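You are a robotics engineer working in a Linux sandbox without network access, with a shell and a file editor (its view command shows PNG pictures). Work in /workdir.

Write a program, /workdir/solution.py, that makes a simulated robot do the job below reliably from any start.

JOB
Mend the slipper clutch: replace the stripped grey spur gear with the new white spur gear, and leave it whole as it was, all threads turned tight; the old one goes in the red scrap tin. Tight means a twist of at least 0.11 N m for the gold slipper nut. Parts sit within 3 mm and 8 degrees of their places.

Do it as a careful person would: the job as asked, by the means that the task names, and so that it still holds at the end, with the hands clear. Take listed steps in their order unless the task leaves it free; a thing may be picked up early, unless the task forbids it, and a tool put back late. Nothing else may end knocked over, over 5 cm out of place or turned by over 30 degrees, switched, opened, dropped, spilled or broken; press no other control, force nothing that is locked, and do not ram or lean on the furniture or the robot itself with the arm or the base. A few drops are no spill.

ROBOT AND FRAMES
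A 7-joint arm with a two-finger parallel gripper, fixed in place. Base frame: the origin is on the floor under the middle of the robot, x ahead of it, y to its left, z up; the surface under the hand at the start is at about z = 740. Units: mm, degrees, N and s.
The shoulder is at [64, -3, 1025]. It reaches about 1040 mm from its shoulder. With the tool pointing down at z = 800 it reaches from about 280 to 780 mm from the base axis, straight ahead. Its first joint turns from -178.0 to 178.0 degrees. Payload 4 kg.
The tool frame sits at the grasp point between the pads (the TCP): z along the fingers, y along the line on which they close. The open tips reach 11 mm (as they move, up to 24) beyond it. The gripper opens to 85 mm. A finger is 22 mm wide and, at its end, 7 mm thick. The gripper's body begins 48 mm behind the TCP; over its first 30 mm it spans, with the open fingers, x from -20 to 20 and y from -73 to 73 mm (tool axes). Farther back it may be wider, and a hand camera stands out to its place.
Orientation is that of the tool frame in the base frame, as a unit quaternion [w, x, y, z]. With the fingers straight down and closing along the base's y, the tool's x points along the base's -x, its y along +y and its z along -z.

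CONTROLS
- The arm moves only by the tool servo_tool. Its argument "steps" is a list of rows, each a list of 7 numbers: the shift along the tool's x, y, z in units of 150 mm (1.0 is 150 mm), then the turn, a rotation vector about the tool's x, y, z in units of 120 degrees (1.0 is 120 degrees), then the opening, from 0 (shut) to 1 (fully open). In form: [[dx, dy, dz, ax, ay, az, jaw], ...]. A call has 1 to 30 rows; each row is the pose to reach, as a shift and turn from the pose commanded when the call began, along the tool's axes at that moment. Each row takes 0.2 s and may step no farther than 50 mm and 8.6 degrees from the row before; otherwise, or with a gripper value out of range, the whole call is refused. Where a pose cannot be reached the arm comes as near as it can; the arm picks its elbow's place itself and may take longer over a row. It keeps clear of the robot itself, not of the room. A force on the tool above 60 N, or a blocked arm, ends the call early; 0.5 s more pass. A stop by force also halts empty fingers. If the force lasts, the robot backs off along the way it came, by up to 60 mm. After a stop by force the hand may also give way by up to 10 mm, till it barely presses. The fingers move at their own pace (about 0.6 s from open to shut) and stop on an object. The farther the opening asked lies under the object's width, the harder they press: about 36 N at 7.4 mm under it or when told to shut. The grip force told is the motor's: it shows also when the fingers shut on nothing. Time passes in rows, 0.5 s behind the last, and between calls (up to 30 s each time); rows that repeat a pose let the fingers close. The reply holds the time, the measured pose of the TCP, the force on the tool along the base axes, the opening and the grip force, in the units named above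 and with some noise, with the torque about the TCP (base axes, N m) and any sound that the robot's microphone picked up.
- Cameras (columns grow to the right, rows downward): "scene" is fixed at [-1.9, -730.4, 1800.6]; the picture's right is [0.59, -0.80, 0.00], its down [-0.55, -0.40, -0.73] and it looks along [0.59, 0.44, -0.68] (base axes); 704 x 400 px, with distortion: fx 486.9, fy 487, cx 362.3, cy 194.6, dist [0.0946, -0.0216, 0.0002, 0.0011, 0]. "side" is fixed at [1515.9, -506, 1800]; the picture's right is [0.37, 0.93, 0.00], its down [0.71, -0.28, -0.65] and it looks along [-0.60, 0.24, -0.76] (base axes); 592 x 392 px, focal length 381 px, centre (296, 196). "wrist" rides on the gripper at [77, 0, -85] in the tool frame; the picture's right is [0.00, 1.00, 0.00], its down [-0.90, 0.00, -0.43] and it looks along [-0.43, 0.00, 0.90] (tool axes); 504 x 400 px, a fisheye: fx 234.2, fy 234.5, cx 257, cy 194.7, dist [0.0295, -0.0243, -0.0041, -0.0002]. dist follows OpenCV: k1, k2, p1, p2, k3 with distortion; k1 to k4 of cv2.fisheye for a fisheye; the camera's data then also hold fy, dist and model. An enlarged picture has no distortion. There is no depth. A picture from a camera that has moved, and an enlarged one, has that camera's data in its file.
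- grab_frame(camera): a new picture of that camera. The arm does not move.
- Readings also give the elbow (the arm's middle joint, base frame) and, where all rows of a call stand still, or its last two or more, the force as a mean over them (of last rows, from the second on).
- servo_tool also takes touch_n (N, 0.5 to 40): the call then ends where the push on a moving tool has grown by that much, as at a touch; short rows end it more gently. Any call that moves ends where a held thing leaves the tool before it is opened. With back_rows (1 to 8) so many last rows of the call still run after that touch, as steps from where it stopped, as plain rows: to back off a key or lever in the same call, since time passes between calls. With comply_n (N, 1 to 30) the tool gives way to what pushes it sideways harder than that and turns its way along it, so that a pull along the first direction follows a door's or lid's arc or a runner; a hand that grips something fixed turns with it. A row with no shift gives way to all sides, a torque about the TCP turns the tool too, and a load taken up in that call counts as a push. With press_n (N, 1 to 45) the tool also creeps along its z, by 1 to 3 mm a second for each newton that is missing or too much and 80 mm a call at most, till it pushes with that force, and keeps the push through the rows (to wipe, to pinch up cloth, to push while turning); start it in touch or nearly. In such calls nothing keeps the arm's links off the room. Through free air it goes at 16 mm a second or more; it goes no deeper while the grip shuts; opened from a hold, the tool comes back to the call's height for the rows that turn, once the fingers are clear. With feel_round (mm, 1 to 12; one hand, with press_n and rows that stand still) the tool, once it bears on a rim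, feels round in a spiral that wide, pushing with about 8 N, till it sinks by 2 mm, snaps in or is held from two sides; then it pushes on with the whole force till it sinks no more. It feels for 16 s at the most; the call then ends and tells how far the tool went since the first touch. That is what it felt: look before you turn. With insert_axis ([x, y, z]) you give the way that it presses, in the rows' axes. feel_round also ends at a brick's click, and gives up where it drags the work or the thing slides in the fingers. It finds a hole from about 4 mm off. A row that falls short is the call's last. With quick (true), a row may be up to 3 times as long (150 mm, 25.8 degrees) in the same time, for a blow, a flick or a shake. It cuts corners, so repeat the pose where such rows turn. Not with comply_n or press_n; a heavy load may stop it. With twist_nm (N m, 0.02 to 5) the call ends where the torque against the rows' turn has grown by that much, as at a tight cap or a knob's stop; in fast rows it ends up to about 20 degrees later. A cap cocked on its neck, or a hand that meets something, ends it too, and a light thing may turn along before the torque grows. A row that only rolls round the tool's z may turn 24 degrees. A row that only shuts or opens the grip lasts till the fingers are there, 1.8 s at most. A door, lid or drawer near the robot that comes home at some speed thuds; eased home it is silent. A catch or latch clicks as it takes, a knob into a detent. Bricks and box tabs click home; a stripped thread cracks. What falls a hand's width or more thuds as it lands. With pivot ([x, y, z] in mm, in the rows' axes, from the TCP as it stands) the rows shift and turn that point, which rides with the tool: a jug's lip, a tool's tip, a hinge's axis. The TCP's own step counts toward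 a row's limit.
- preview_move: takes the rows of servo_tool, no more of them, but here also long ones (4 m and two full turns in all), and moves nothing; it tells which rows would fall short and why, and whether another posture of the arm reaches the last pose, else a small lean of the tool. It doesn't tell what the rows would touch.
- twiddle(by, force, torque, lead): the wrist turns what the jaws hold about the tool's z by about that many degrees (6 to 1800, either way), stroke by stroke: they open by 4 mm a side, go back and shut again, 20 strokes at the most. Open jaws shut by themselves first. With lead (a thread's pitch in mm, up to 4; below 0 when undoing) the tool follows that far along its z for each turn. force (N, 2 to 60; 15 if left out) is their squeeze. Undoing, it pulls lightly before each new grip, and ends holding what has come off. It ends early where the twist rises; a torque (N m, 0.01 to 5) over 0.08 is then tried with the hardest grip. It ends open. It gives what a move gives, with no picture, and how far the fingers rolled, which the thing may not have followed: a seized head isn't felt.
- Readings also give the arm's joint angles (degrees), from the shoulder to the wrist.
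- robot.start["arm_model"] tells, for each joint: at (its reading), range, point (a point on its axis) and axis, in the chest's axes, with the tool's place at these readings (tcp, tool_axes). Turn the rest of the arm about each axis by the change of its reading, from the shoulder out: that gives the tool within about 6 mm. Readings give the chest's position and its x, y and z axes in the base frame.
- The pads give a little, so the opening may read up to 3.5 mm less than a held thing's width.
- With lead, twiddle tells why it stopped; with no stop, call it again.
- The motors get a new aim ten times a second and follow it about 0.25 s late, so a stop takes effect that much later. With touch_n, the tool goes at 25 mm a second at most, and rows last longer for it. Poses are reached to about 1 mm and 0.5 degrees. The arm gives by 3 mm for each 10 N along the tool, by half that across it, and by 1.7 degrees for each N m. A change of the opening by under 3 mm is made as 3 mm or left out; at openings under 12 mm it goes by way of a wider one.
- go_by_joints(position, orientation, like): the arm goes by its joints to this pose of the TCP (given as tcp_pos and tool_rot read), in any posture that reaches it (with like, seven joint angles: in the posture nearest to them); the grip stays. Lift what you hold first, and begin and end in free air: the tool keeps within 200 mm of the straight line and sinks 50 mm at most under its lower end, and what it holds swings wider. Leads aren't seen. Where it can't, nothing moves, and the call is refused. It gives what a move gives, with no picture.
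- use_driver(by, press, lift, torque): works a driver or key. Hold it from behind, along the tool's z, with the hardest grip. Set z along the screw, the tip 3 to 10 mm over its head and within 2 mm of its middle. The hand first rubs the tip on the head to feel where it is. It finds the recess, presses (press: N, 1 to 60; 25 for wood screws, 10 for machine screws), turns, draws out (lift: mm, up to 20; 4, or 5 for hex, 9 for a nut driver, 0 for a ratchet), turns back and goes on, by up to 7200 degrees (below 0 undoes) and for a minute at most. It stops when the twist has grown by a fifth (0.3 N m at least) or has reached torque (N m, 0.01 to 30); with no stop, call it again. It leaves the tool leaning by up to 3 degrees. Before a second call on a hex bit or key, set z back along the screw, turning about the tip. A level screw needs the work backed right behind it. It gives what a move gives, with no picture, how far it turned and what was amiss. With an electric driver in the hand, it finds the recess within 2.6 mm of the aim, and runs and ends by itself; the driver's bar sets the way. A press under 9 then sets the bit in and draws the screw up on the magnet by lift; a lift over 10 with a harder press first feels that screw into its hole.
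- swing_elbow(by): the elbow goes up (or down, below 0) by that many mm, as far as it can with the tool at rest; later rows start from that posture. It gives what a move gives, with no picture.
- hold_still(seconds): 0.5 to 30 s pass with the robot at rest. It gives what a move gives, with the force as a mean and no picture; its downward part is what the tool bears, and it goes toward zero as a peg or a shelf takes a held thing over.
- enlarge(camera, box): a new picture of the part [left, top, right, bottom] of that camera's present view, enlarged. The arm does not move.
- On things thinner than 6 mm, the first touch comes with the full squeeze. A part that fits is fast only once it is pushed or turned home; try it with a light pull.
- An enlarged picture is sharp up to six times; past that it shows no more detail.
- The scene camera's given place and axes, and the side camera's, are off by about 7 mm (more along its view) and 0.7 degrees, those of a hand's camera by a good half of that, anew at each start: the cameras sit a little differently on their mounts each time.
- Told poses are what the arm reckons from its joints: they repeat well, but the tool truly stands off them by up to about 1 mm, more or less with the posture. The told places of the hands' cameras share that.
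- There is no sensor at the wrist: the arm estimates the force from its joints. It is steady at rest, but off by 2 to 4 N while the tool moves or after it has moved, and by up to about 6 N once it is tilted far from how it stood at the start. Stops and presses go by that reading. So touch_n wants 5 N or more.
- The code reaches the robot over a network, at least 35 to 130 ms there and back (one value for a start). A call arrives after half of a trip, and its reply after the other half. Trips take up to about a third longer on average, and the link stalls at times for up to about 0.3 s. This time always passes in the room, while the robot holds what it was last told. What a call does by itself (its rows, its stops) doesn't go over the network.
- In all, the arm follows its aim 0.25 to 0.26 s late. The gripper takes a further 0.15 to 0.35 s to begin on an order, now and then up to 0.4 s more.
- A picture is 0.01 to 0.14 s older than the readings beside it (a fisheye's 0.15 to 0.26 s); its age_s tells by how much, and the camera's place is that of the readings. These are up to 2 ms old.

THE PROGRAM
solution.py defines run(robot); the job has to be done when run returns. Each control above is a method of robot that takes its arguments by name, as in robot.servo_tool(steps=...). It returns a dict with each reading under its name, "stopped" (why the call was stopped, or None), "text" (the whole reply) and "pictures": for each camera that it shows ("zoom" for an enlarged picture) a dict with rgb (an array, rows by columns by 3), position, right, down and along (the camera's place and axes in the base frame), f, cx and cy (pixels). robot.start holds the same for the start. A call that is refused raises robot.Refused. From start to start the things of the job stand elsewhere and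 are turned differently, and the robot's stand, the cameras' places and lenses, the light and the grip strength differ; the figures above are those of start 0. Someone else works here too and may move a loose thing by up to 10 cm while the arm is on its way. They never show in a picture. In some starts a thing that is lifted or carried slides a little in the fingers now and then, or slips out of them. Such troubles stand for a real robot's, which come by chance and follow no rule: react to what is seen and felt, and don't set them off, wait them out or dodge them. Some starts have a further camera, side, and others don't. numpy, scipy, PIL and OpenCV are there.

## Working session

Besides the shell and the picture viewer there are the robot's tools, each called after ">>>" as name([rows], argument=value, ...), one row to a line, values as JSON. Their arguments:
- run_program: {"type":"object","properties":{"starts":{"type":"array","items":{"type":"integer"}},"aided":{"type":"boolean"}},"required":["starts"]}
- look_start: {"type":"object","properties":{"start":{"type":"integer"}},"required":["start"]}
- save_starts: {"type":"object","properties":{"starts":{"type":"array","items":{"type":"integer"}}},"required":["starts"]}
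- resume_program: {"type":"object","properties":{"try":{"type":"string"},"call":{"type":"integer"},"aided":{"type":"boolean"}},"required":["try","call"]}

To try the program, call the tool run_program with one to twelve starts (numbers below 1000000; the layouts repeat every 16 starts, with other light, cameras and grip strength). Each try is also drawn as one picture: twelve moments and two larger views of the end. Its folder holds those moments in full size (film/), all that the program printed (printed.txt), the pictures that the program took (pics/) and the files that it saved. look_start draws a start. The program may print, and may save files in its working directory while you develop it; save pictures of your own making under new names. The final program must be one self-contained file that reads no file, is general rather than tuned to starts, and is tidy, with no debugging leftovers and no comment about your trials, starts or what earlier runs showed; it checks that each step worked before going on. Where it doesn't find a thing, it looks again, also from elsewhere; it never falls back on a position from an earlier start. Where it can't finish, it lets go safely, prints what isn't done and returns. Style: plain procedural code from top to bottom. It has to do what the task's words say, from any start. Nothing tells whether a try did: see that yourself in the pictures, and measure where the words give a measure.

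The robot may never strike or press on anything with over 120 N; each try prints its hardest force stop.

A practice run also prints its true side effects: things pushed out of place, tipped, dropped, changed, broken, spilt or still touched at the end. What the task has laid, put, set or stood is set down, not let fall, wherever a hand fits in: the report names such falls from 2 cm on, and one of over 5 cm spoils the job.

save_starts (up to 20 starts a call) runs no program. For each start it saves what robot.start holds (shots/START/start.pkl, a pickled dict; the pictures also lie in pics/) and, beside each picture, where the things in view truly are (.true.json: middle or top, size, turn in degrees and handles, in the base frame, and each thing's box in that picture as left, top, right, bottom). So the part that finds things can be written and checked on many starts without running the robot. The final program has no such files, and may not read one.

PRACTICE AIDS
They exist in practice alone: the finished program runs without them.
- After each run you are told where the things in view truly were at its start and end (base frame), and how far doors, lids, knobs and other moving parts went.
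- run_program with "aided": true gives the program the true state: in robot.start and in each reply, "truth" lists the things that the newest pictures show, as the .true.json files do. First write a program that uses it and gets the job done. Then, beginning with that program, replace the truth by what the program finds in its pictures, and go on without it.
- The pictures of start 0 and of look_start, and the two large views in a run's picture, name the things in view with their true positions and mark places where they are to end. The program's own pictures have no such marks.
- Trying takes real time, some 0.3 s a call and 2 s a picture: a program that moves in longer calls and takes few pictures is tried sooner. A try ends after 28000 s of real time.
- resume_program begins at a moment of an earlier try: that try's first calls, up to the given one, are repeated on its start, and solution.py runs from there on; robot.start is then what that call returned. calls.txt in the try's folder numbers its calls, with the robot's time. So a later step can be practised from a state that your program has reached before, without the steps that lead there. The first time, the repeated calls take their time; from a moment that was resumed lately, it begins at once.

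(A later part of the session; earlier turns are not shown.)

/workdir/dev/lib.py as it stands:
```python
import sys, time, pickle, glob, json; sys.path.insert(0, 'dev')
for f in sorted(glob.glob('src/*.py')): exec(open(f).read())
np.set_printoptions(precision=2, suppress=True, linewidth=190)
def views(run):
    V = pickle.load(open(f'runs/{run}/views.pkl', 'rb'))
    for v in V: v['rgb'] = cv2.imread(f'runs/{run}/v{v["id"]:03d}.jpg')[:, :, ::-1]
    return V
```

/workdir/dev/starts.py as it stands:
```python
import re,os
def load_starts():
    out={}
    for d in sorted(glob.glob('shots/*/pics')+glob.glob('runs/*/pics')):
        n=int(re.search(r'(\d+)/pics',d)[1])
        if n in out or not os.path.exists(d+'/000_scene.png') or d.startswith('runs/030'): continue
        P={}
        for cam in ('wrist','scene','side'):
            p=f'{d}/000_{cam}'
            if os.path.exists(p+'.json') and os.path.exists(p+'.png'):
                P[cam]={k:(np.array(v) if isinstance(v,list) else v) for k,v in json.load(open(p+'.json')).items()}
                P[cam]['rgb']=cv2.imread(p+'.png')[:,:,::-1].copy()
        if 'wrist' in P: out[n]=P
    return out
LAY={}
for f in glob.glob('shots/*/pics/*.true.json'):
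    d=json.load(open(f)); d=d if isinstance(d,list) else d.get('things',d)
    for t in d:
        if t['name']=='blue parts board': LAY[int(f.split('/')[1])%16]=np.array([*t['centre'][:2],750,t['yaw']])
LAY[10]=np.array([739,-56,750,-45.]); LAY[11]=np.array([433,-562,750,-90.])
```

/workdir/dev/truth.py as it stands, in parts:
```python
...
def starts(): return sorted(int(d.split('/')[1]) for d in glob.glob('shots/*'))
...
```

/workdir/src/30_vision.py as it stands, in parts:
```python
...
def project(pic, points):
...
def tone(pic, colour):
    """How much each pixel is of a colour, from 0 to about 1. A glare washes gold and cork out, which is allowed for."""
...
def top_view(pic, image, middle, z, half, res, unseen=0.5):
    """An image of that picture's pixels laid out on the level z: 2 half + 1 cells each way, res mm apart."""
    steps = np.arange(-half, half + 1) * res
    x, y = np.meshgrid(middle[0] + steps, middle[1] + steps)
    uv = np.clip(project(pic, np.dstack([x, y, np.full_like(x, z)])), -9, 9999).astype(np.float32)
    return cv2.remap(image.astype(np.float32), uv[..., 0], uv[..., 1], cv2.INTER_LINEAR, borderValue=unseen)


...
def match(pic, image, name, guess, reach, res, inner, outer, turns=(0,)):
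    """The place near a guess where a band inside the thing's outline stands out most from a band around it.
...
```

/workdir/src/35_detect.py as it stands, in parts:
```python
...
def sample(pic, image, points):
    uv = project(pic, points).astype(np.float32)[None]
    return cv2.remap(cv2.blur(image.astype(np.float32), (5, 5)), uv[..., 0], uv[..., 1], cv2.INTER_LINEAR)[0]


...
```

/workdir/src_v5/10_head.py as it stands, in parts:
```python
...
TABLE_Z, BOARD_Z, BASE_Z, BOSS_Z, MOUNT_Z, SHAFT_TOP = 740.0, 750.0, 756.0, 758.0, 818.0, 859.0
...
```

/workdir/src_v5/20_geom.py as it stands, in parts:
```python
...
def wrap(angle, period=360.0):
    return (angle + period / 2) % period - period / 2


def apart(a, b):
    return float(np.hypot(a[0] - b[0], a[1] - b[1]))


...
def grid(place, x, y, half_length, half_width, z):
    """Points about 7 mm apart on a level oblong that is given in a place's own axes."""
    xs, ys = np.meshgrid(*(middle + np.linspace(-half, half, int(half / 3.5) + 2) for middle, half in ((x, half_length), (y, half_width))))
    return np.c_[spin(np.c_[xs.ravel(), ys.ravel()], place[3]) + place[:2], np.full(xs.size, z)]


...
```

```bash
cd /workdir && cat > dev/t_first2.py <<'EOF'
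exec(open('dev/lib.py').read()); exec(open('dev/starts.py').read())
from multiprocessing import Pool
cv2.setNumThreads(1)
ST=load_starts()
def fuse(pics):
    half,res=140,8; middle=np.array([250,0,BOARD_Z,0])
    above=dict(position=middle[:3]+[0,0,1000*res],right=[1,0,0],down=[0,1,0],along=[0,0,-1],f=1000,cx=half,cy=half)
    image=np.mean([top_view(p,tone(p,'board'),middle,BOARD_Z,half,res) for p in pics],0)
    red=np.max([top_view(p,tone(p,'red'),middle,790,half,res,0) for p in pics],0)
    return above,image,red,middle
def job(a):
    n,cams=a; t=LAY[n%16]
    above,image,red,middle=fuse([ST[n][c] for c in cams])
    b,c=match(above,image,'board',middle,800,8,200,40,np.arange(-90,90,5))
    r=lambda b: float(sample(above,red,grid(b,0,0,235,105,750)[::2]).mean())
    im=image.copy(); cv2.fillConvexPoly(im,cv2.convexHull(project(above,grid(t,-230,0,480,120,750)).astype(np.int32)),0.5)
    b2,c2=match(above,im,'board',middle,800,8,200,40,np.arange(-90,90,5))
    return n,round(c,2),round(apart(b,t)),round(wrap(b[3]-t[3],180)),round(r(b),3),round(c2,2),round(r(b2),3)
for cams in (('wrist','scene'),('wrist','scene','side')):
    with Pool(2) as P: R=P.map(job,[(n,cams) for n in sorted(ST)])
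    print(cams,'(n, contrast, off, yaw, red, rival, rival red)')
    for label,key in (('low contrast',lambda r:r[1]),('far',lambda r:-r[2]),('yaw',lambda r:-abs(r[3])),('low red',lambda r:r[4]),('margin',lambda r:r[1]-r[5]),('rival red',lambda r:-r[6])):
        print(' ',label,sorted(R,key=key)[:4])
EOF
time python dev/t_first2.py | sed 's/np.float64//g'
```

```text
('wrist', 'scene') (n, contrast, off, yaw, red, rival, rival red)
  low contrast [(330, 0.36, 11, 2, 0.168, 0.23, 0.031), (160, 0.39, 8, 2, 0.199, 0.16, 0.178), (315, 0.4, 6, 0, 0.071, 0.26, 0.0), (132, 0.41, 9, 2, 0.13, 0.23, 0.014)]
  far [(321, 0.43, 68, 0, 0.086, 0.18, 0.035), (2, 0.46, 36, 8, 0.17, 0.2, 0.018), (168, 0.47, 31, -2, 0.175, 0.21, 0.033), (337, 0.54, 30, -2, 0.08, 0.23, 0.0)]
  yaw [(134, 0.46, 19, 9, 0.165, 0.24, 0.116), (2, 0.46, 36, 8, 0.17, 0.2, 0.018), (339, 0.45, 20, 6, 0.153, 0.22, 0.014), (327, 0.5, 18, 5, 0.142, 0.18, 0.0)]
  low red [(305, 0.43, 14, 0, 0.056, 0.2, 0.0), (203, 0.52, 16, 0, 0.063, 0.27, 0.016), (27, 0.63, 16, 0, 0.065, 0.22, 0.061), (33, 0.66, 13, 0, 0.065, 0.18, 0.095)]
  margin [(330, 0.36, 11, 2, 0.168, 0.23, 0.031), (315, 0.4, 6, 0, 0.071, 0.26, 0.0), (133, 0.46, 26, 0, 0.18, 0.29, 0.0), (132, 0.41, 9, 2, 0.13, 0.23, 0.014)]
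  rival red [(208, 0.49, 14, -2, 0.188, 0.19, 0.193), (160, 0.39, 8, 2, 0.199, 0.16, 0.178), (300, 0.51, 21, 0, 0.181, 0.19, 0.176), (8, 0.46, 7, 2, 0.195, 0.18, 0.174)]
('wrist', 'scene', 'side') (n, contrast, off, yaw, red, rival, rival red)
  low contrast [(330, 0.34, 9, 1, 0.238, 0.2, 0.038), (133, 0.37, 16, 0, 0.238, 0.29, 0.0), (25, 0.4, 2, 0, 0.228, 0.25, 0.026), (160, 0.4, 8, 0, 0.238, 0.16, 0.0)]
  far [(321, 0.41, 57, 0, 0.1, 0.18, 0.046), (115, 0.53, 33, 0, 0.175, 0.24, 0.0), (117, 0.51, 31, 0, 0.218, 0.21, 0.047), (149, 0.45, 29, 0, 0.203, 0.22, 0.0)]
  yaw [(2, 0.46, 16, 5, 0.209, 0.19, 0.207), (130, 0.48, 9, 3, 0.194, 0.22, 0.029), (18, 0.46, 2, 2, 0.188, 0.16, 0.204), (34, 0.51, 6, 2, 0.188, 0.22, 0.027)]
  low red [(331, 0.53, 15, 0, 0.073, 0.23, 0.0), (155, 0.49, 18, 0, 0.083, 0.25, 0.0), (203, 0.49, 12, 0, 0.086, 0.26, 0.025), (123, 0.6, 3, 0, 0.087, 0.23, 0.08)]
  margin [(133, 0.37, 16, 0, 0.238, 0.29, 0.0), (330, 0.34, 9, 1, 0.238, 0.2, 0.038), (25, 0.4, 2, 0, 0.228, 0.25, 0.026), (134, 0.43, 11, 0, 0.244, 0.23, 0.0)]
  rival red [(168, 0.48, 7, 0, 0.221, 0.19, 0.219), (4, 0.5, 5, 0, 0.218, 0.18, 0.213), (121, 0.67, 3, 0, 0.213, 0.24, 0.208), (408, 0.52, 8, 0, 0.212, 0.19, 0.208)]
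real	1m26.778s
user	2m0.735s
sys	0m12.653s
```

```bash
cd /workdir && ls && cat src/50_find.py && cat dev/t_first2.py && cat dev/ed.py && cat build.sh
```

```text
036_start406.png
036_start410.png
__pycache__
a0.png
a1.png
a2.png
a3.png
a4.png
build.sh
dev
final_v1.py
final_v2.py
last.sh
lg.sh
ls_starts.py
m.png
m2.png
m_scene.png
m_wrist.png
mont.py
pics
runs
shots
sm.sh
solution.py
src
src_v1
src_v2
src_v3
src_v4
src_v5
start0
t287.png
t308.png
# ---------------------------------------------------------------- finding things

def find_board():
    """Find the blue board in the pictures at hand, go over it and make sure from there."""
    robot = S['robot']
    for attempt in range(2):
        for camera in ('wrist', 'scene', 'side'):
            if camera not in robot.start['pictures']:
                continue
            pic = (robot.grab_frame(camera=camera) if attempt else robot.start)['pictures'][camera]
            board, contrast = match(pic, tone(pic, 'board'), 'board', [250, 0, BOARD_Z, 0], 800, 8, 200, 40, np.arange(-90, 90, 5))
            if contrast < 0.3:
                continue
            if spin(S['axis'] - board[:2], -board[3])[1] > 0:
                board[3] += 180
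            xy = within_reach(beside(board, -150, -20), 600)
            x, y, z, w = Rotation.from_matrix(pointing_down(board[3])).as_quat().tolist()
            like = [bearing(xy), 30, 0, 80, 0, 70, float(wrap(board[3] - bearing(xy)))]
            try:
                note(robot.go_by_joints(position=[*xy.tolist(), SURVEY_Z + 40], orientation=[w, x, y, z], like=like))
            except robot.Refused:
                travel(xy, board[3], max(S['aim'][2], SURVEY_Z + 40))
            S['yaw'] = board[3]
            if measure_board(board):
                return
            rise(SURVEY_Z + 40)
    raise RuntimeError('the blue board is not found')


def measure_board(guess):
    travel(within_reach(beside(guess, -110, 0), 610), guess[3], SURVEY_Z)
    board = see_board(wide_look(), guess)
    if board is not None:
        S['board'] = board
    return board is not None


def level(name, xy):
    """The height of what a loose part at xy stands on."""
    x, y = seen_from(S['gearbox'], xy)
    if abs(x - 7) < 43 and abs(y) < 31:
        return max([MOUNT_Z + 2] + [part['seat'] + part['height'] for part in PARTS.values()
                                    if MOUNT_Z < part['seat'] < PARTS[name]['seat'] and part['radius'] > np.hypot(x, y)])
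    if abs(x) < 65 and abs(y) < 45:
        return BASE_Z
    x, y = seen_from(S['board'], xy)
    if apart((x, y), BOSS) < 11:
        return BOSS_Z
    return BOARD_Z if abs(y) < 110 and (abs(x) < 240 or x < -270) else TABLE_Z


def see(name, pic, guess, reach):
    """A thing's place in a picture, within reach of a guess; or None."""
    if name == 'gearbox':
        heights = (0,) if S['mount'].any() else (-12, -6, 0, 6, 12, 18)
        place, contrast = max((closely(pic, 'red', 'mount', guess + [0, 0, up, 0], reach, 5, 3, np.arange(-12, 13, 3)) for up in heights),
                              key=lambda found: found[1])
        covered = sample(pic, tone(pic, 'red'), grid(place, 0, 0, 12, 12, place[2])).mean() < 0.3
        return np.r_[place[:2], MOUNT_Z, place[3]] if contrast > 0.35 and covered else None
    if name == 'tin':
        place, contrast = closely(pic, 'red', 'tin', guess, reach, 14, 6, np.arange(-90, 90, 6), res=0.5)
        return place if contrast > 0.6 else None
    if name == 'cover':
        return see_lettering(pic, guess, reach)
    if 'gear' in name:
        found = see_pads(name, pic, guess, reach)
        return None if found is None else found[0]
    place, contrast = closely(pic, PARTS[name]['colour'], name, guess, reach, 2 if name == 'spring' else 14, 3)
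    return place if contrast > (0.25 if name == 'plate' else 0.52) else None


def likely_pixels(name, pic):
    """Where a thing may show in a picture: the gearbox mid-board, a loose thing around it, clear of the fingers."""
    def hull(*points):
        return cv2.convexHull(project(pic, np.vstack(points)).astype(np.int32))

    mask = np.zeros(pic['rgb'].shape[:2], np.uint8)
    if name == 'gearbox':
        return cv2.fillConvexPoly(mask, hull(grid(S['board'], 0, 0, 130, 110, MOUNT_Z)), 1)
    area = (15, -10, 280, 195) if name in ('nut', 'spring') else (-50, -10, 340, 210)
    cv2.fillConvexPoly(mask, hull(grid(S['board'], *area, BOARD_Z)), 1)
    mask[int(project(pic, S['tcp'] + S['tool'] @ [11, 0, 22])[1]):] = 0
    return cv2.fillConvexPoly(mask, hull(grid(S['gearbox'], 8, 0, 48, 36, MOUNT_Z), grid(S['gearbox'], 0, 0, 17, 17, 868)), 0)


def survey(name, near=None):
    """Look for a thing: first over a point near which it should be, then from other sides, last on the gearbox. Or None."""
    board = S['board']
    shape, colour, radius, turns = {
        'gearbox': ('mount', 'red', 52, np.arange(-40, 41, 8)),
        'tin': ('tin', 'red', 60, np.arange(-90, 90, 10)),
        'cover': ('cover', 'black', 41, np.arange(-180, 180, 15)),
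        'spring': ('spring', 'speck', 7, (0,)),
    }.get(name) or (name, PARTS[name]['colour'], PARTS[name]['radius'], (0,))
    z = MOUNT_Z if name == 'gearbox' else BOARD_Z
    spots = [beside(board, x, y) for x, y in ((-110, 0), (0, -60), (-200, -70), (-130, 60), (110, -60), (60, 60), (-60, -140))]
    for xy, reach in ([] if near is None else [(near, 115)]) + [(spot, 200) for spot in spots]:
        travel(within_reach(xy, 610), board[3], SURVEY_Z)
        pic = wide_look()
        image = tone(pic, colour) * likely_pixels(name, pic)
        for _ in range(6):
            guess, contrast = match(pic, image, shape, [*xy[:2], z, board[3]], reach, 1.2, 5 if name == 'gearbox' else 40, 5, turns)
            if contrast < 0.28:
                break
            u, v = project(pic, guess[:3]).astype(int).tolist()
            cv2.circle(image, (u, v), int(0.8 * radius * pic['f'] / (pic['position'][2] - z)) + 3, 0.0, -1)
            guess[2] = level(name, guess) if name in PARTS else z
            place = see(name, look(guess, radius + 30, settle=False), guess, 15)
            if place is not None:
                return place
    if name not in PARTS or not over_gearbox():
        return None
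    middle = np.r_[beside(S['gearbox'], 7, 0), MOUNT_Z + 8, S['gearbox'][3]]
    return see(name, look(middle, 65, settle=False), middle, 45)


def find(name, near=None):
    S[name] = survey(name, near)
    if S[name] is None:
        raise RuntimeError(f'the {name} is not found')


def locate(name):
    """Measure a loose part's place from straight above; where it has gone from there, look for it. Gives the picture."""
    part, yaw = PARTS[name], S['board'][3]
    for _ in range(5):
        place = S[name]
        travel(within_reach(place[:2] - spin([CAMERA_OFFSET, 0], yaw), REACH - 10), yaw, max(TRAVEL_Z, place[2] + 90))
        pic = look(place + [0, 0, part['height'], 0], part['radius'] + 25)
        seen = see(name, pic, place, 15)
        if seen is None:
            find(name, place)
            continue
        S[name] = np.r_[seen[:2], level(name, seen), seen[3]]
        if np.linalg.norm(S[name][:3] - place[:3]) < 10:
            return pic
    raise RuntimeError(f'the {name} is not seen clearly')


def calibrate():
    """Measure how the hand's camera sits on its mount, from the new gear's pads seen from several sides."""
    for _ in range(3):
        find('new gear')
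        gear = S['new gear']
        low = gear[2] + 60 if apart(gear, S['gearbox']) > 160 else TRAVEL_Z
        views = []
        for x, y, z, turn in ((0, 0, TRAVEL_Z + 10, 0), (-40, 45, low + 50, 0), (0, 0, low, -70), (0, 0, low, 0), (0, 0, low, 110)):
            S['yaw'] = S['board'][3] + turn
            point = [*(gear[:2] + spin([x, y], S['board'][3])), z]
            move(point) if views else travel(point, S['yaw'], z)
            pic = look(gear, 42)
            found = see_pads('new gear', pic, gear, 25)
            if found is None:
                break
            gear[3] = found[0][3]
            if not views:
                gear = found[0]
            views.append((pic, project(pic, found[1])))
        else:
            top = gear[2] + PARTS['new gear']['height']
            fit = least_squares(mount_errors, np.r_[np.zeros(6), gear[:2], top, gear[3]], args=(views, top))
            if np.sqrt(np.mean(fit.fun ** 2)) < 3:
                S['mount'] = fit.x[:6]
                S['new gear'] = np.array([fit.x[6], fit.x[7], gear[2], fit.x[9]])
                return
    raise RuntimeError('the new gear is not seen clearly')


def mount_errors(values, views, top):
    """How far the pads lie from where a mount (6 values) and a gear (x, y, z, yaw) would put them, in usual errors."""
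    pads = np.c_[spin(circle(PAD_CIRCLE, corners=6), values[9]) + values[6:8], np.full(6, values[8])]
    errors = [values[:3] / 4, values[3:6] / 0.4, [(values[8] - top) / 0.5]]
    for pic, pixels in views:
        off = (project(corrected(pic, values[:6]), pads) - pixels) * np.linalg.norm(pads[0] - pic['position']) / pic['f']
        errors += [off.mean(0) / 0.15, (off - off.mean(0)).ravel() / 0.025]
    return np.concatenate(errors)


def over_gearbox(z=TRAVEL_Z + 10):
    """Bring the hand over the shaft and measure the gearbox's place from there. False if the arm was stopped."""
    for _ in range(4):
        box = S['gearbox']
        if not travel(box, box[3], z):
            return False
        place = see('gearbox', look(np.r_[beside(box, 12, 0), MOUNT_Z], 62), box, 25)
        if place is None:
            find('gearbox')
            continue
        S['gearbox'] = place
        if apart(place, box) < 8 and abs(wrap(place[3] - box[3])) < 5:
            return True
    raise RuntimeError('the gearbox is not seen clearly')


def on_shaft(name):
    """Where a part belongs."""
    box = S['gearbox']
    return np.array([box[0], box[1], PARTS[name]['seat'], box[3]])


def off_seat(name):
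    """How far from its place on the shaft a part is seen; one that sits high is seen off to the side."""
    over_gearbox()
    place = on_shaft(name)
    pic = look(place + [0, 0, PARTS[name]['height'], 0], 38, settle=False)
    if name == 'spring':
        seen, contrast = match(pic, 1 - tone(pic, 'purple'), name, place, 3, 0.2, 2, 2)
        seen = seen if contrast > 0.35 else None
    else:
        seen = see(name, pic, place, 10)
    return np.inf if seen is None else apart(seen, place)


exec(open('dev/lib.py').read()); exec(open('dev/starts.py').read())
from multiprocessing import Pool
cv2.setNumThreads(1)
ST=load_starts()
def fuse(pics):
    half,res=140,8; middle=np.array([250,0,BOARD_Z,0])
    above=dict(position=middle[:3]+[0,0,1000*res],right=[1,0,0],down=[0,1,0],along=[0,0,-1],f=1000,cx=half,cy=half)
    image=np.mean([top_view(p,tone(p,'board'),middle,BOARD_Z,half,res) for p in pics],0)
    red=np.max([top_view(p,tone(p,'red'),middle,790,half,res,0) for p in pics],0)
    return above,image,red,middle
def job(a):
    n,cams=a; t=LAY[n%16]
    above,image,red,middle=fuse([ST[n][c] for c in cams])
    b,c=match(above,image,'board',middle,800,8,200,40,np.arange(-90,90,5))
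    r=lambda b: float(sample(above,red,grid(b,0,0,235,105,750)[::2]).mean())
    im=image.copy(); cv2.fillConvexPoly(im,cv2.convexHull(project(above,grid(t,-230,0,480,120,750)).astype(np.int32)),0.5)
    b2,c2=match(above,im,'board',middle,800,8,200,40,np.arange(-90,90,5))
    return n,round(c,2),round(apart(b,t)),round(wrap(b[3]-t[3],180)),round(r(b),3),round(c2,2),round(r(b2),3)
for cams in (('wrist','scene'),('wrist','scene','side')):
    with Pool(2) as P: R=P.map(job,[(n,cams) for n in sorted(ST)])
    print(cams,'(n, contrast, off, yaw, red, rival, rival red)')
    for label,key in (('low contrast',lambda r:r[1]),('far',lambda r:-r[2]),('yaw',lambda r:-abs(r[3])),('low red',lambda r:r[4]),('margin',lambda r:r[1]-r[5]),('rival red',lambda r:-r[6])):
        print(' ',label,sorted(R,key=key)[:4])
import glob
def sub(a, b):
    hits=[f for f in glob.glob('/workdir/src/*.py') if a in open(f).read()]
    assert len(hits)==1 and open(hits[0]).read().count(a)==1, (a,hits)
    s=open(hits[0]).read(); open(hits[0],'w').write(s.replace(a,b))
def redef(name, new):
    import re
    for f in glob.glob('/workdir/src/*.py'):
        s=open(f).read()
        m=re.search(r'^def %s\(.*?(?=^def |^# ---|\Z)'%name, s, re.S|re.M)
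        if m:
            open(f,'w').write(s[:m.start()]+(new.strip('\n')+'\n\n\n' if new.strip() else '')+s[m.end():]); return
    raise KeyError(name)
#!/bin/bash
# ./build.sh [dev [tail.py]]
cd /workdir; cat src/*.py > solution.py
if [ "$1" = dev ]; then cat dev/trace.py dev/hook.py $2 >> solution.py; fi
python -m py_compile solution.py && wc -l solution.py
```

```bash
cd /workdir && ls src && cat src/[0-4]*.py
```

```text
10_head.py
20_geom.py
30_vision.py
35_detect.py
40_motion.py
50_find.py
60_room.py
70_job.py
"""Mend the slipper clutch: the stripped spur gear goes in the scrap tin, the new one on the shaft.

Lengths are in mm and angles in degrees, in the robot's base frame. A place is [x, y, z, yaw]: the middle of a
thing's foot and its turn about the vertical. The hand's yaw is the direction in which its camera stands out, and
its lean is how far it tilts back from that side.
"""
import cv2
import numpy as np
from scipy.optimize import least_squares
from scipy.spatial.transform import Rotation

TABLE_Z, BOARD_Z, BASE_Z, BOSS_Z, MOUNT_Z, SHAFT_TOP = 740.0, 750.0, 756.0, 758.0, 818.0, 859.0
SURVEY_Z, TRAVEL_Z, REACH = 1000.0, 905.0, 690.0
FINGER_LENGTH, CAMERA_OFFSET, PAD_CIRCLE = 24.5, 77.0, 10.0
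LEAN_BACK, LEAN_OVER = 66.0, -42.0
PITCH, TWIST = 0.8, 0.16

# seat: height of the foot on the gearbox; grip: height of the TCP over the foot; width: as the fingers read it.
PARTS = {
    'cover': dict(seat=818.0, height=50.0, radius=41.0, grip=50.0, width=34.5, colour='black'),
    'nut': dict(seat=852.0, height=10.0, radius=8.2, grip=25.5, width=16.5, colour='gold'),
    'spring': dict(seat=840.0, height=10.5, radius=5.0, grip=27.0, width=10.9, colour='steel'),
    'plate': dict(seat=834.0, height=5.6, radius=13.4, grip=25.0, width=26.9, colour='purple'),
    'old gear': dict(seat=828.0, height=6.0, radius=22.5, grip=21.0, width=44.6, colour='dotted'),
    'new gear': dict(seat=828.0, height=6.0, radius=22.5, grip=21.0, width=44.6, colour='dotted'),
}
SMALL = ('nut', 'spring', 'plate')

# Boxes as (x, y, half length, half width, top). In the blue board's axes: its long edges, its two bosses and its pin,
# the grey board beside it and the leaflet that leans away behind it. In the gearbox's axes: base, mount, gears and shaft.
BOSS = (-212, -48)
FIXTURES = ((0, -110, 240, 0, 747), (0, 110, 240, 0, 747), (*BOSS, 11, 11, 752), (212, -48, 14, 14, 760), (111, 15, 8, 8, 785),
            (-320, 0, 50, 110, 770))
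LEAFLET = ((0, 130, 330, 0, 775), (0, 150, 330, 0, 830), (0, 175, 330, 0, 900))
GEARBOX = ((0, 0, 65, 45, 762), (7, 0, 45, 33, 822), (6, 0, 28, 22, 836), (0, 0, 8, 8, 862))

S = {}


# ---------------------------------------------------------------- shapes

def spin(points, yaw):
    c, s = np.cos(np.radians(yaw)), np.sin(np.radians(yaw))
    return np.asarray(points, float) @ np.array([[c, s], [-s, c]])


def wrap(angle, period=360.0):
    return (angle + period / 2) % period - period / 2


def apart(a, b):
    return float(np.hypot(a[0] - b[0], a[1] - b[1]))


def beside(place, x, y):
    """The point at x, y in a place's own axes."""
    return np.asarray(place[:2]) + spin([x, y], place[3])


def seen_from(place, xy):
    """A point in a place's own axes."""
    return spin(np.asarray(xy[:2]) - place[:2], -place[3])


def grid(place, x, y, half_length, half_width, z):
    """Points about 7 mm apart on a level oblong that is given in a place's own axes."""
    xs, ys = np.meshgrid(*(middle + np.linspace(-half, half, int(half / 3.5) + 2) for middle, half in ((x, half_length), (y, half_width))))
    return np.c_[spin(np.c_[xs.ravel(), ys.ravel()], place[3]) + place[:2], np.full(xs.size, z)]


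def circle(radius, x=0.0, y=0.0, corners=48):
    a = np.arange(corners) * 2 * np.pi / corners
    return np.c_[x + radius * np.cos(a), y + radius * np.sin(a)]


def oblong(x0, x1, half_width, rounding=0.0):
    return np.vstack([circle(rounding, x, y * (half_width - rounding))
                      for x in (x0 + rounding, x1 - rounding) for y in (-1, 1)])


def body(name):
    """A thing's shape as convex prisms: (outline, bottom, top) over its foot."""
    if name == 'board':
        return [(oblong(-235, 235, 105), 0, 0)]
    if name == 'mount':
        return [(oblong(-35.2, 50.0, 30.5, 15), 0, 0)]
    if name == 'tin':
        return [(oblong(-45, 45, 40, 8), 14, 18)]
    if name == 'lettering':
        return [(oblong(-9.6, 9.6, 1.7), 0, 0)]
    if name == 'pads':
        return [(circle(2.6, x, y), 0, 0) for x, y in circle(PAD_CIRCLE, corners=6)]
    if name == 'cover':
        return [(np.vstack([circle(26.5), circle(11, 30)]), 0, 23), (circle(17), 23, 50)]
    return [(circle(PARTS[name]['radius']), 0, PARTS[name]['height'])]


# ---------------------------------------------------------------- pictures

def camera_axes(pic):
    return np.array([pic['right'], pic['down'], pic['along']], float).T


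def project(pic, points):
    c = (np.asarray(points, float) - pic['position']) @ camera_axes(pic)
    flat = c[..., :2] / np.maximum(c[..., 2:], 1e-3)
    r = np.linalg.norm(flat, axis=-1, keepdims=True) + 1e-9
    k = pic.get('dist')
    if pic.get('model') == 'fisheye':
        t = np.arctan(r)
        flat = flat * t * np.polyval([*k[::-1], 1], t * t) / r
    elif k is not None:
        flat = flat * np.polyval([k[4], k[1], k[0], 1], np.minimum(r, 1.2) ** 2)
    return flat * [pic['f'], pic.get('fy') or pic['f']] + [pic['cx'], pic['cy']]


def corrected(pic, mount):
    """The hand camera's picture with the measured shift and turn of its mount."""
    turn = Rotation.from_rotvec(pic['tool'] @ mount[3:], degrees=True).as_matrix()
    right, down, along = (turn @ camera_axes(pic)).T
    return dict(pic, position=pic['position'] + pic['tool'] @ mount[:3], right=right, down=down, along=along)


def ramp(value, low, high):
    return np.clip((value - low) / (high - low), 0, 1)


def disc(pic, width, distance):
    """A round kernel as wide as a thing of that width looks from that distance."""
    size = max(5, int(width * pic['f'] / distance) | 1)
    return cv2.getStructuringElement(cv2.MORPH_ELLIPSE, (size, size))


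def pattern(pic, width):
    """How strong the stripes or dots are that lie within that width of each other."""
    kernel, shade = disc(pic, width, pic['position'][2] - BOARD_Z), tone(pic, 'light')
    swing = cv2.morphologyEx(shade, cv2.MORPH_CLOSE, kernel) - cv2.morphologyEx(shade, cv2.MORPH_OPEN, kernel)
    return cv2.morphologyEx(swing, cv2.MORPH_CLOSE, kernel)


def specks(pic, width):
    """How clearly each pixel belongs to a spot under that width that stands alone on a plain ground."""
    rgb = cv2.GaussianBlur(np.ascontiguousarray(pic['rgb'], np.uint8), (0, 0), 0.8)
    size = len(disc(pic, 1.3 * width, pic['position'][2] - BOARD_Z))
    off = cv2.morphologyEx(cv2.absdiff(rgb, cv2.medianBlur(rgb, size)).max(2), cv2.MORPH_CLOSE, np.ones((3, 3)))
    found = []
    for least in (12, 18, 25):
        _, patches, boxes, _ = cv2.connectedComponentsWithStats((off > least).astype(np.uint8))
        found.append((boxes[:, 2:4].max(1) < size / 1.3)[patches])
    return np.mean(found, 0)


def tone(pic, colour):
    """How much each pixel is of a colour, from 0 to about 1. A glare washes gold and cork out, which is allowed for."""
    rgb = cv2.GaussianBlur(np.asarray(pic['rgb'], np.float32), (0, 0), 0.8)
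    light = rgb.sum(2)
    r, g, b = np.moveaxis(rgb / (light[..., None] + 15), 2, 0)
    blue = ramp(b - r, 0.04, 0.14) * ramp(g - r, -0.02, 0.03)
    plain = ramp(np.maximum(r - b, np.minimum(r, b) - g), 0.1, 0.05)
    glare = ramp(rgb[..., 0], 240, 252)
    if colour == 'board':
        pale = ramp(abs(b - r), 0.1, 0.06) * ramp(light, 200, 350)
        return 0.5 + 0.5 * blue * ramp(light, 80, 150) * ramp(b - g, 0.27, 0.21) - 0.5 * pale
    if colour == 'steel':
        return ramp(b - r, 0.17, 0.07) * plain * ramp(pattern(pic, 4), 0.035, 0.1)
    if colour == 'speck':
        return 0.8 * tone(pic, 'steel') + 0.9 * specks(pic, 23) * plain
    if colour == 'dotted':
        dots = np.maximum(ramp(pattern(pic, 12), 0.015, 0.05), 0.7 * glare)
        return ramp(np.maximum(abs(b - r), abs(g - r)), 0.14, 0.07) * ramp(light, 100, 200) * dots
    if colour == 'black':
        return (1 - blue) * ramp(light, 260, 150)
    if colour == 'red':
        return ramp(r - np.maximum(g, b), 0.05, 0.3)
    if colour == 'gold':
        return ramp((np.minimum(r, g) - b) * (1 + 0.7 * glare), 0.05, 0.22)
    if colour == 'purple':
        return ramp(np.minimum(r, b) - g, 0.0, 0.1)
    if colour == 'cork':
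        return ramp((r - b) * (1 + 2 * glare), -0.05, 0.3)
    return np.log1p(light / 30) / 2


def top_view(pic, image, middle, z, half, res, unseen=0.5):
    """An image of that picture's pixels laid out on the level z: 2 half + 1 cells each way, res mm apart."""
    steps = np.arange(-half, half + 1) * res
    x, y = np.meshgrid(middle[0] + steps, middle[1] + steps)
    uv = np.clip(project(pic, np.dstack([x, y, np.full_like(x, z)])), -9, 9999).astype(np.float32)
    return cv2.remap(image.astype(np.float32), uv[..., 0], uv[..., 1], cv2.INTER_LINEAR, borderValue=unseen)


def shadows(pic, name, place, z):
    """The outlines that a thing at a place shows to the camera, on the level z and from the place's middle."""
    eye = np.asarray(pic['position'])
    return [np.vstack([eye[:2] + (spin(outline, place[3]) + place[:2] - eye[:2]) * (eye[2] - z) / (eye[2] - place[2] - h)
                       for h in (bottom, top)]) - place[:2] for outline, bottom, top in body(name)]


def paint(outlines, half, res):
    mask = np.zeros((2 * half + 1, 2 * half + 1), np.uint8)
    for outline in outlines:
        cv2.fillConvexPoly(mask, cv2.convexHull(np.round((outline / res + half) * 16).astype(np.int32)), 1, shift=4)
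    return mask


def summit(values, i):
    """The offset of the true peak from the highest sample."""
    if not 0 < i < len(values) - 1:
        return 0.0
    a, b, c = values[i - 1:i + 2]
    return float((c - a) / (2 * (2 * b - a - c) + 1e-12))


def match(pic, image, name, guess, reach, res, inner, outer, turns=(0,)):
    """The place near a guess where a band inside the thing's outline stands out most from a band around it.

    Gives the place and that contrast.
    """
    guess = np.asarray(guess, float)
    z = guess[2] + max(top for _, _, top in body(name)) / 2
    outlines = [shadows(pic, name, guess + [0, 0, 0, turn], z) for turn in turns]
    half = int((max(abs(o).max() for each in outlines for o in each) + outer) / res) + 2
    span = int(reach / res) + 1
    view = top_view(pic, image, guess, z, half + span, res)
    found = []
    for each in outlines:
        mask = paint(each, half, res)
        inside = mask * (cv2.distanceTransform(mask, cv2.DIST_L2, 5) <= inner / res)
        around = (1 - mask) * (cv2.distanceTransform(1 - mask, cv2.DIST_L2, 5) <= outer / res)
        score = cv2.matchTemplate(view, (inside / inside.sum() - around / around.sum()).astype(np.float32), cv2.TM_CCORR)
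        row, col = np.unravel_index(score.argmax(), score.shape)
        found.append((score[row, col], col + summit(score[row], col), row + summit(score[:, col], row)))
    scores = [f[0] for f in found]
    best = int(np.argmax(scores))
    turn = turns[best] + (summit(scores, best) * (turns[1] - turns[0]) if len(turns) > 1 else 0)
    return guess + [(found[best][1] - span) * res, (found[best][2] - span) * res, 0, turn], float(scores[best])


def closely(pic, colour, name, guess, reach, inner, outer, turns=(0,), res=0.2):
    """A rough match within reach of the guess, then a fine one on the edge. Gives the place and the rough contrast."""
    image = tone(pic, colour)
    place, contrast = match(pic, image, name, guess, reach, max(0.4, reach / 100), inner, outer, turns)
    fine_turns = (0,) if len(turns) == 1 else np.arange(-3, 3.1) * (turns[1] - turns[0]) / 4
    return match(pic, image, name, place, 2 + reach / 50, res, min(inner, 7 * res), min(outer, 7 * res), fine_turns)[0], contrast


def patch_moments(pic, image, middle, z, radius):
    """The middle and the long axis of what stands out on a small round patch."""
    res = 0.1
    half = int(radius / res)
    view = top_view(pic, image, middle, z, half, res)
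    inside = paint([circle(radius)], half, res) > 0
    low, high = np.percentile(view[inside], [8, 95])
    m = cv2.moments((ramp(view, 0.7 * low + 0.3 * high, 0.3 * low + 0.7 * high + 1e-6) * inside).astype(np.float32))
    weight = m['m00'] + 1e-9
    return (np.asarray(middle[:2]) + (np.array([m['m10'], m['m01']]) / weight - half) * res,
            np.degrees(np.arctan2(2 * m['mu11'], m['mu20'] - m['mu02'])) / 2)


def sample(pic, image, points):
    uv = project(pic, points).astype(np.float32)[None]
    return cv2.remap(cv2.blur(image.astype(np.float32), (5, 5)), uv[..., 0], uv[..., 1], cv2.INTER_LINEAR)[0]


def see_pads(name, pic, guess, reach):
    """A gear's place and the middles of its six cork pads, or None. Only the new gear is lighter than its pads."""
    image = tone(pic, 'cork')
    top = np.asarray(guess, float) + [0, 0, PARTS[name]['height'], 0]
    place, _ = match(pic, image, 'pads', top, reach, 0.3, 3, 1.6, np.arange(-30, 30, 5))
    ring = np.array([[*beside(place, x, y), top[2]] for x, y in circle(PAD_CIRCLE, corners=12)])
    cork, green = sample(pic, image, ring), sample(pic, pic['rgb'][..., 1], ring)
    on_pads, between = np.median(green[::2]), np.median(green[1::2])
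    other_gear = min(on_pads, between) < 230 and (on_pads < 0.92 * between) != (name == 'new gear')
    if other_gear or np.sort(cork[::2] - np.maximum(cork[1::2], np.roll(cork[1::2], 1)))[2] < 0.22:
        return None
    pads = np.array([[*patch_moments(pic, image, pad, top[2], 4.2)[0], top[2]] for pad in ring[::2]])
    return np.array([place[0], place[1], guess[2], place[3]]), pads


def see_lettering(pic, guess, reach):
    """The cover's place from the white word on its top, or None."""
    top = np.asarray(guess, float) + [0, 0, PARTS['cover']['height'], 0]
    strokes = cv2.morphologyEx(tone(pic, 'light'), cv2.MORPH_TOPHAT, disc(pic, 4.5, np.linalg.norm(top[:3] - pic['position'])))
    place, contrast = match(pic, ramp(strokes, 0.1, 0.3), 'lettering', top, reach, 0.3, 2, 3, np.arange(-24, 25, 4))
    if contrast < 0.4:
        return None
    half, res = 260, 0.05
    view = top_view(pic, strokes, place, top[2], half, res) * paint([spin(oblong(-11.5, 11.5, 3), place[3])], half, res)
    rows, columns = np.nonzero(view > view.max() / 2)
    middle, sides, turn = cv2.minAreaRect(((np.c_[columns, rows] - half) * res).astype(np.float32))
    if abs(max(sides) - 19.5) > 2 or min(sides) > 4.8:
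        return None
    return np.array([*(place[:2] + middle), guess[2], place[3] + wrap(turn - place[3], 90)])


def see_board(pic, guess):
    """The board's place from the two long edges of its blue top and the end that has the new gear, or None."""
    half = 380
    blue = (top_view(pic, tone(pic, 'board'), guess, BOARD_Z, half, 1.0) > 0.75).astype(np.uint8)
    _, patches = cv2.connectedComponents(cv2.morphologyEx(blue, cv2.MORPH_OPEN, np.ones((7, 7))))
    shares = np.bincount(patches[paint([spin(body('board')[0][0], guess[3])], half, 1.0) > 0], minlength=2)[1:]
    if shares.max() < 10000:
        return None
    points = np.argwhere(patches == 1 + shares.argmax())[:, ::-1] - half + guess[:2]
    yaw = guess[3] + wrap(cv2.minAreaRect(points.astype(np.float32))[2] - guess[3], 90)
    x, y = spin(points, -yaw).T
    if abs(np.ptp(y) - 210) > 16:
        return None
    return np.r_[spin([x.min() + 235, (y.min() + y.max()) / 2], yaw), BOARD_Z, yaw]


def slopes(name, pic, place):
    """A small part's top from straight above, as complex numbers: the slope of the brightness, and where each cell lies."""
    half, res = 120, 0.1
    view = top_view(pic, tone(pic, 'light'), place, place[2] + PARTS[name]['height'], half, res)
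    dy, dx = np.gradient(cv2.GaussianBlur(view, (0, 0), 1.5))
    steps = np.arange(-half, half + 1) * res
    return dx + 1j * dy, steps + 1j * steps[:, None]


def see_ribs(pic, place):
    """True if the plate shows the twelve ribs that only its top has."""
    slope, at = slopes('plate', pic, place)
    ring = (abs(at) > 7.5) & (abs(at) < 11.5)
    way = at[ring] / abs(at[ring])
    edges = abs((slope[ring] / way).imag)
    return abs(np.sum(edges * way ** 12)) > 0.12 * edges.sum()


def see_fallen(name, pic, place):
    """From straight above: the place of a small part that lies on its side, with the yaw of its axis; or None.

    On its side the spring shows its coils as stripes, and the nut and the plate are narrower one way.
    """
    if name == 'spring':
        slope, at = slopes(name, pic, place)
        grain = slope[abs(at) < 4.3] ** 2
        return np.r_[place[:3], np.degrees(np.angle(grain.sum())) / 2] if abs(grain.sum()) > 0.3 * abs(grain).sum() else None
    radius, res = PARTS[name]['radius'], 0.2
    half = int((radius + 6) / res)
    view = top_view(pic, tone(pic, PARTS[name]['colour']), place, place[2] + radius, half, res, 0)
    _, patches = cv2.connectedComponents(cv2.morphologyEx((view > 0.7).astype(np.uint8), cv2.MORPH_CLOSE, np.ones((7, 7))))
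    largest = 1 + np.bincount(patches.ravel(), minlength=2)[1:].argmax()
    middle, sides, turn = cv2.minAreaRect(((np.argwhere(patches == largest)[:, ::-1] - half) * res).astype(np.float32))
    if not 0.6 * PARTS[name]['height'] < min(sides) < 0.78 * max(sides):
        return None
    return np.array([*(place[:2] + middle), place[2], turn + (90 if sides[1] < sides[0] else 0)])


# ---------------------------------------------------------------- the arm

def pointing_down(yaw, lean=0.0):
    return Rotation.from_euler('ZY', [yaw, -lean], degrees=True).as_matrix() @ np.diag([1.0, -1.0, -1.0])


def hand_yaw():
    return float(np.degrees(np.arctan2(S['tool'][1, 0], S['tool'][0, 0])))


def bearing(xy):
    return float(np.degrees(np.arctan2(xy[1] - S['axis'][1], xy[0] - S['axis'][0])))


def within_reach(xy, limit):
    offset = np.asarray(xy[:2]) - S['axis']
    return S['axis'] + offset * min(1.0, limit / np.linalg.norm(offset))


def note(reply, adopt=True):
    """Keep a reply's readings; adopt: the pose that the arm aims at is now the one that it has."""
    w, x, y, z = reply['tool_rot']
    S.update(reply=reply, tcp=np.array(reply['tcp_pos'], float), tool=Rotation.from_quat([x, y, z, w]).as_matrix())
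    S['heard'] += str(reply.get('heard') or '')
    if adopt:
        S.update(aim=S['tcp'].copy(), aim_tool=S['tool'].copy(), landings=1)
    return reply


def fell_short(reply):
    return any(key.startswith('out of reach') for key in reply)


def servo(rows, **options):
    """Run rows of shift (mm) and turn (degrees), and keep track of the pose that the arm aims at.

    Each move lands a little off its aim, so the aim is reckoned from the rows and only averaged with the readings.
    """
    steps = [[*(np.asarray(row[:3]) / 150).tolist(), *(np.asarray(row[3:]) / 120).tolist(), S['jaw'] / 85] for row in rows]
    reply = S['robot'].servo_tool(steps=steps, **options)
    adopt = bool(reply['stopped']) or fell_short(reply) or 'press_n' in options
    note(reply, adopt)
    if not adopt:
        S['aim'] = S['aim'] + S['aim_tool'] @ rows[-1][:3]
        S['aim_tool'] = S['aim_tool'] @ Rotation.from_rotvec(rows[-1][3:], degrees=True).as_matrix()
        if np.linalg.norm(reply['wrist_force']) < 5 and np.linalg.norm(rows[-1][:3]) > 1.5 and 'touch_n' not in options:
            S['landings'] = min(S['landings'] + 1, 6) if np.linalg.norm(S['tcp'] - S['aim']) < 3 else 1
            S['aim'] += (S['tcp'] - S['aim']) / S['landings']
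            off = Rotation.from_matrix(S['aim_tool'].T @ S['tool']).as_rotvec()
            S['aim_tool'] = S['aim_tool'] @ Rotation.from_rotvec(off / S['landings']).as_matrix()
    return reply


def move(point, step=40.0, **options):
    """Go straight to a point and to the yaw and lean that are set, step mm a row. True if nothing stopped the arm."""
    tool = pointing_down(S['yaw'], S['lean'])
    while True:
        shift = S['aim_tool'].T @ (np.asarray(point, float) - S['aim'])
        turn = Rotation.from_matrix(S['aim_tool'].T @ tool).as_rotvec(degrees=True)
        count = max(1, int(np.ceil(max(np.linalg.norm(shift) / step, np.linalg.norm(turn) / 8))))
        reply = servo([np.r_[shift, turn] * (i + 1) / count for i in range(min(count, 30))], **options)
        if reply['stopped'] or count <= 30 or fell_short(reply):
            return not reply['stopped']


def rise(z, **options):
    return S['aim'][2] > z - 2 or move([*S['aim'][:2], z], **options)


def feel_down(point, force, step=1.0):
    """Feel down to just past a point, and again after an early touch. Gives how far over the point the hand stays."""
    stalls = 0
    while S['tcp'][2] > point[2] + 1 and stalls < 2:
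        last = S['tcp'][2]
        move(np.asarray(point) - [0, 0, 2.5], step=step, touch_n=force)
        stalls = stalls + 1 if S['tcp'][2] > last - 1 else 0
    return S['tcp'][2] - point[2]


def feel_round():
    """Let the held part feel for the shaft. True once the shaft is in its hole."""
    return 'two sides' in (servo([np.zeros(6)] * 2, press_n=8, feel_round=5)['stopped'] or '')


def wrist_angle(xy, yaw):
    """What the last joint would read with the hand over xy at that yaw."""
    return wrap(S['reply']['joint angles'][6] + yaw - hand_yaw() - bearing(xy) + bearing(S['tcp']))


def straighten():
    """Bring a leaning hand upright, where it can be so."""
    if S['lean']:
        S['lean'] = 0.0
        move([*within_reach(S['aim'], REACH - 30), S['aim'][2]])


def travel(xy, yaw, z=TRAVEL_Z, lean=0.0):
    """Go up, turn the hand the way that its last joint allows, and go over xy at the height z."""
    if lean or S['lean'] or apart(S['aim'], xy) > 20 or abs(wrap(yaw - hand_yaw())) > 10:
        if not rise(z, step=30):
            return False
        if S['tcp'][2] < min(z, TRAVEL_Z) - 12:
            raise RuntimeError('the hand does not come up')
    straighten()
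    roll = S['reply']['joint angles'][6] - wrist_angle(xy, yaw) - wrap(bearing(xy) - bearing(S['tcp']))
    S['yaw'] = yaw
    count = int(np.ceil(abs(roll) / 20))
    if count > 1 and servo([[0, 0, 0, 0, 0, roll * (i + 1) / count] for i in range(count)])['stopped']:
        return False
    S['lean'] = lean
    if apart(S['aim'], xy) > 20 and S['aim'][2] > z + 2:
        if not move([*xy[:2], min(S['aim'][2], max(z, TRAVEL_Z + 25))]):
            return False
    return move([*xy[:2], z])


def set_fingers(opening):
    S['jaw'] = float(opening)
    return servo([np.zeros(6)])['finger_gap']


def twiddle(**options):
    reply = note(S['robot'].twiddle(**options))
    S['yaw'] = hand_yaw()
    S['jaw'] = 0.0 if reply['gripper_force'] > 3 else min(85.0, reply['finger_gap'])
    return reply['stopped'] or ''


def look(point, radius, settle=True):
    """An enlarged picture from the hand's camera of what lies within radius of a point."""
    if settle:
        note(S['robot'].hold_still(seconds=0.5), adopt=False)
    lens = S['lens']
    carry = S['tool'] @ lens['tool'].T
    lens = corrected(dict(lens, position=S['tcp'] + carry @ (lens['position'] - lens['tcp']), tool=S['tool'],
                          **{key: carry @ lens[key] for key in ('right', 'down', 'along')}), S['mount'])
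    rows, columns = lens['rgb'].shape[:2]
    half = int(np.clip(lens['f'] * np.arctan(radius / np.linalg.norm(point[:3] - lens['position'])), 42, 150))
    u, v = np.clip(project(lens, point[:3]), half, [columns - half, rows - half]).astype(int).tolist()
    reply = S['robot'].enlarge(camera='wrist', box=[u - half, v - half, u + half, v + half])
    return corrected(dict(reply['pictures']['zoom'], tool=S['tool']), S['mount'])


def wide_look():
    note(S['robot'].hold_still(seconds=0.5), adopt=False)
    reply = S['robot'].grab_frame(camera='wrist')
    return corrected(dict(reply['pictures']['wrist'], tool=S['tool']), S['mount'])
```

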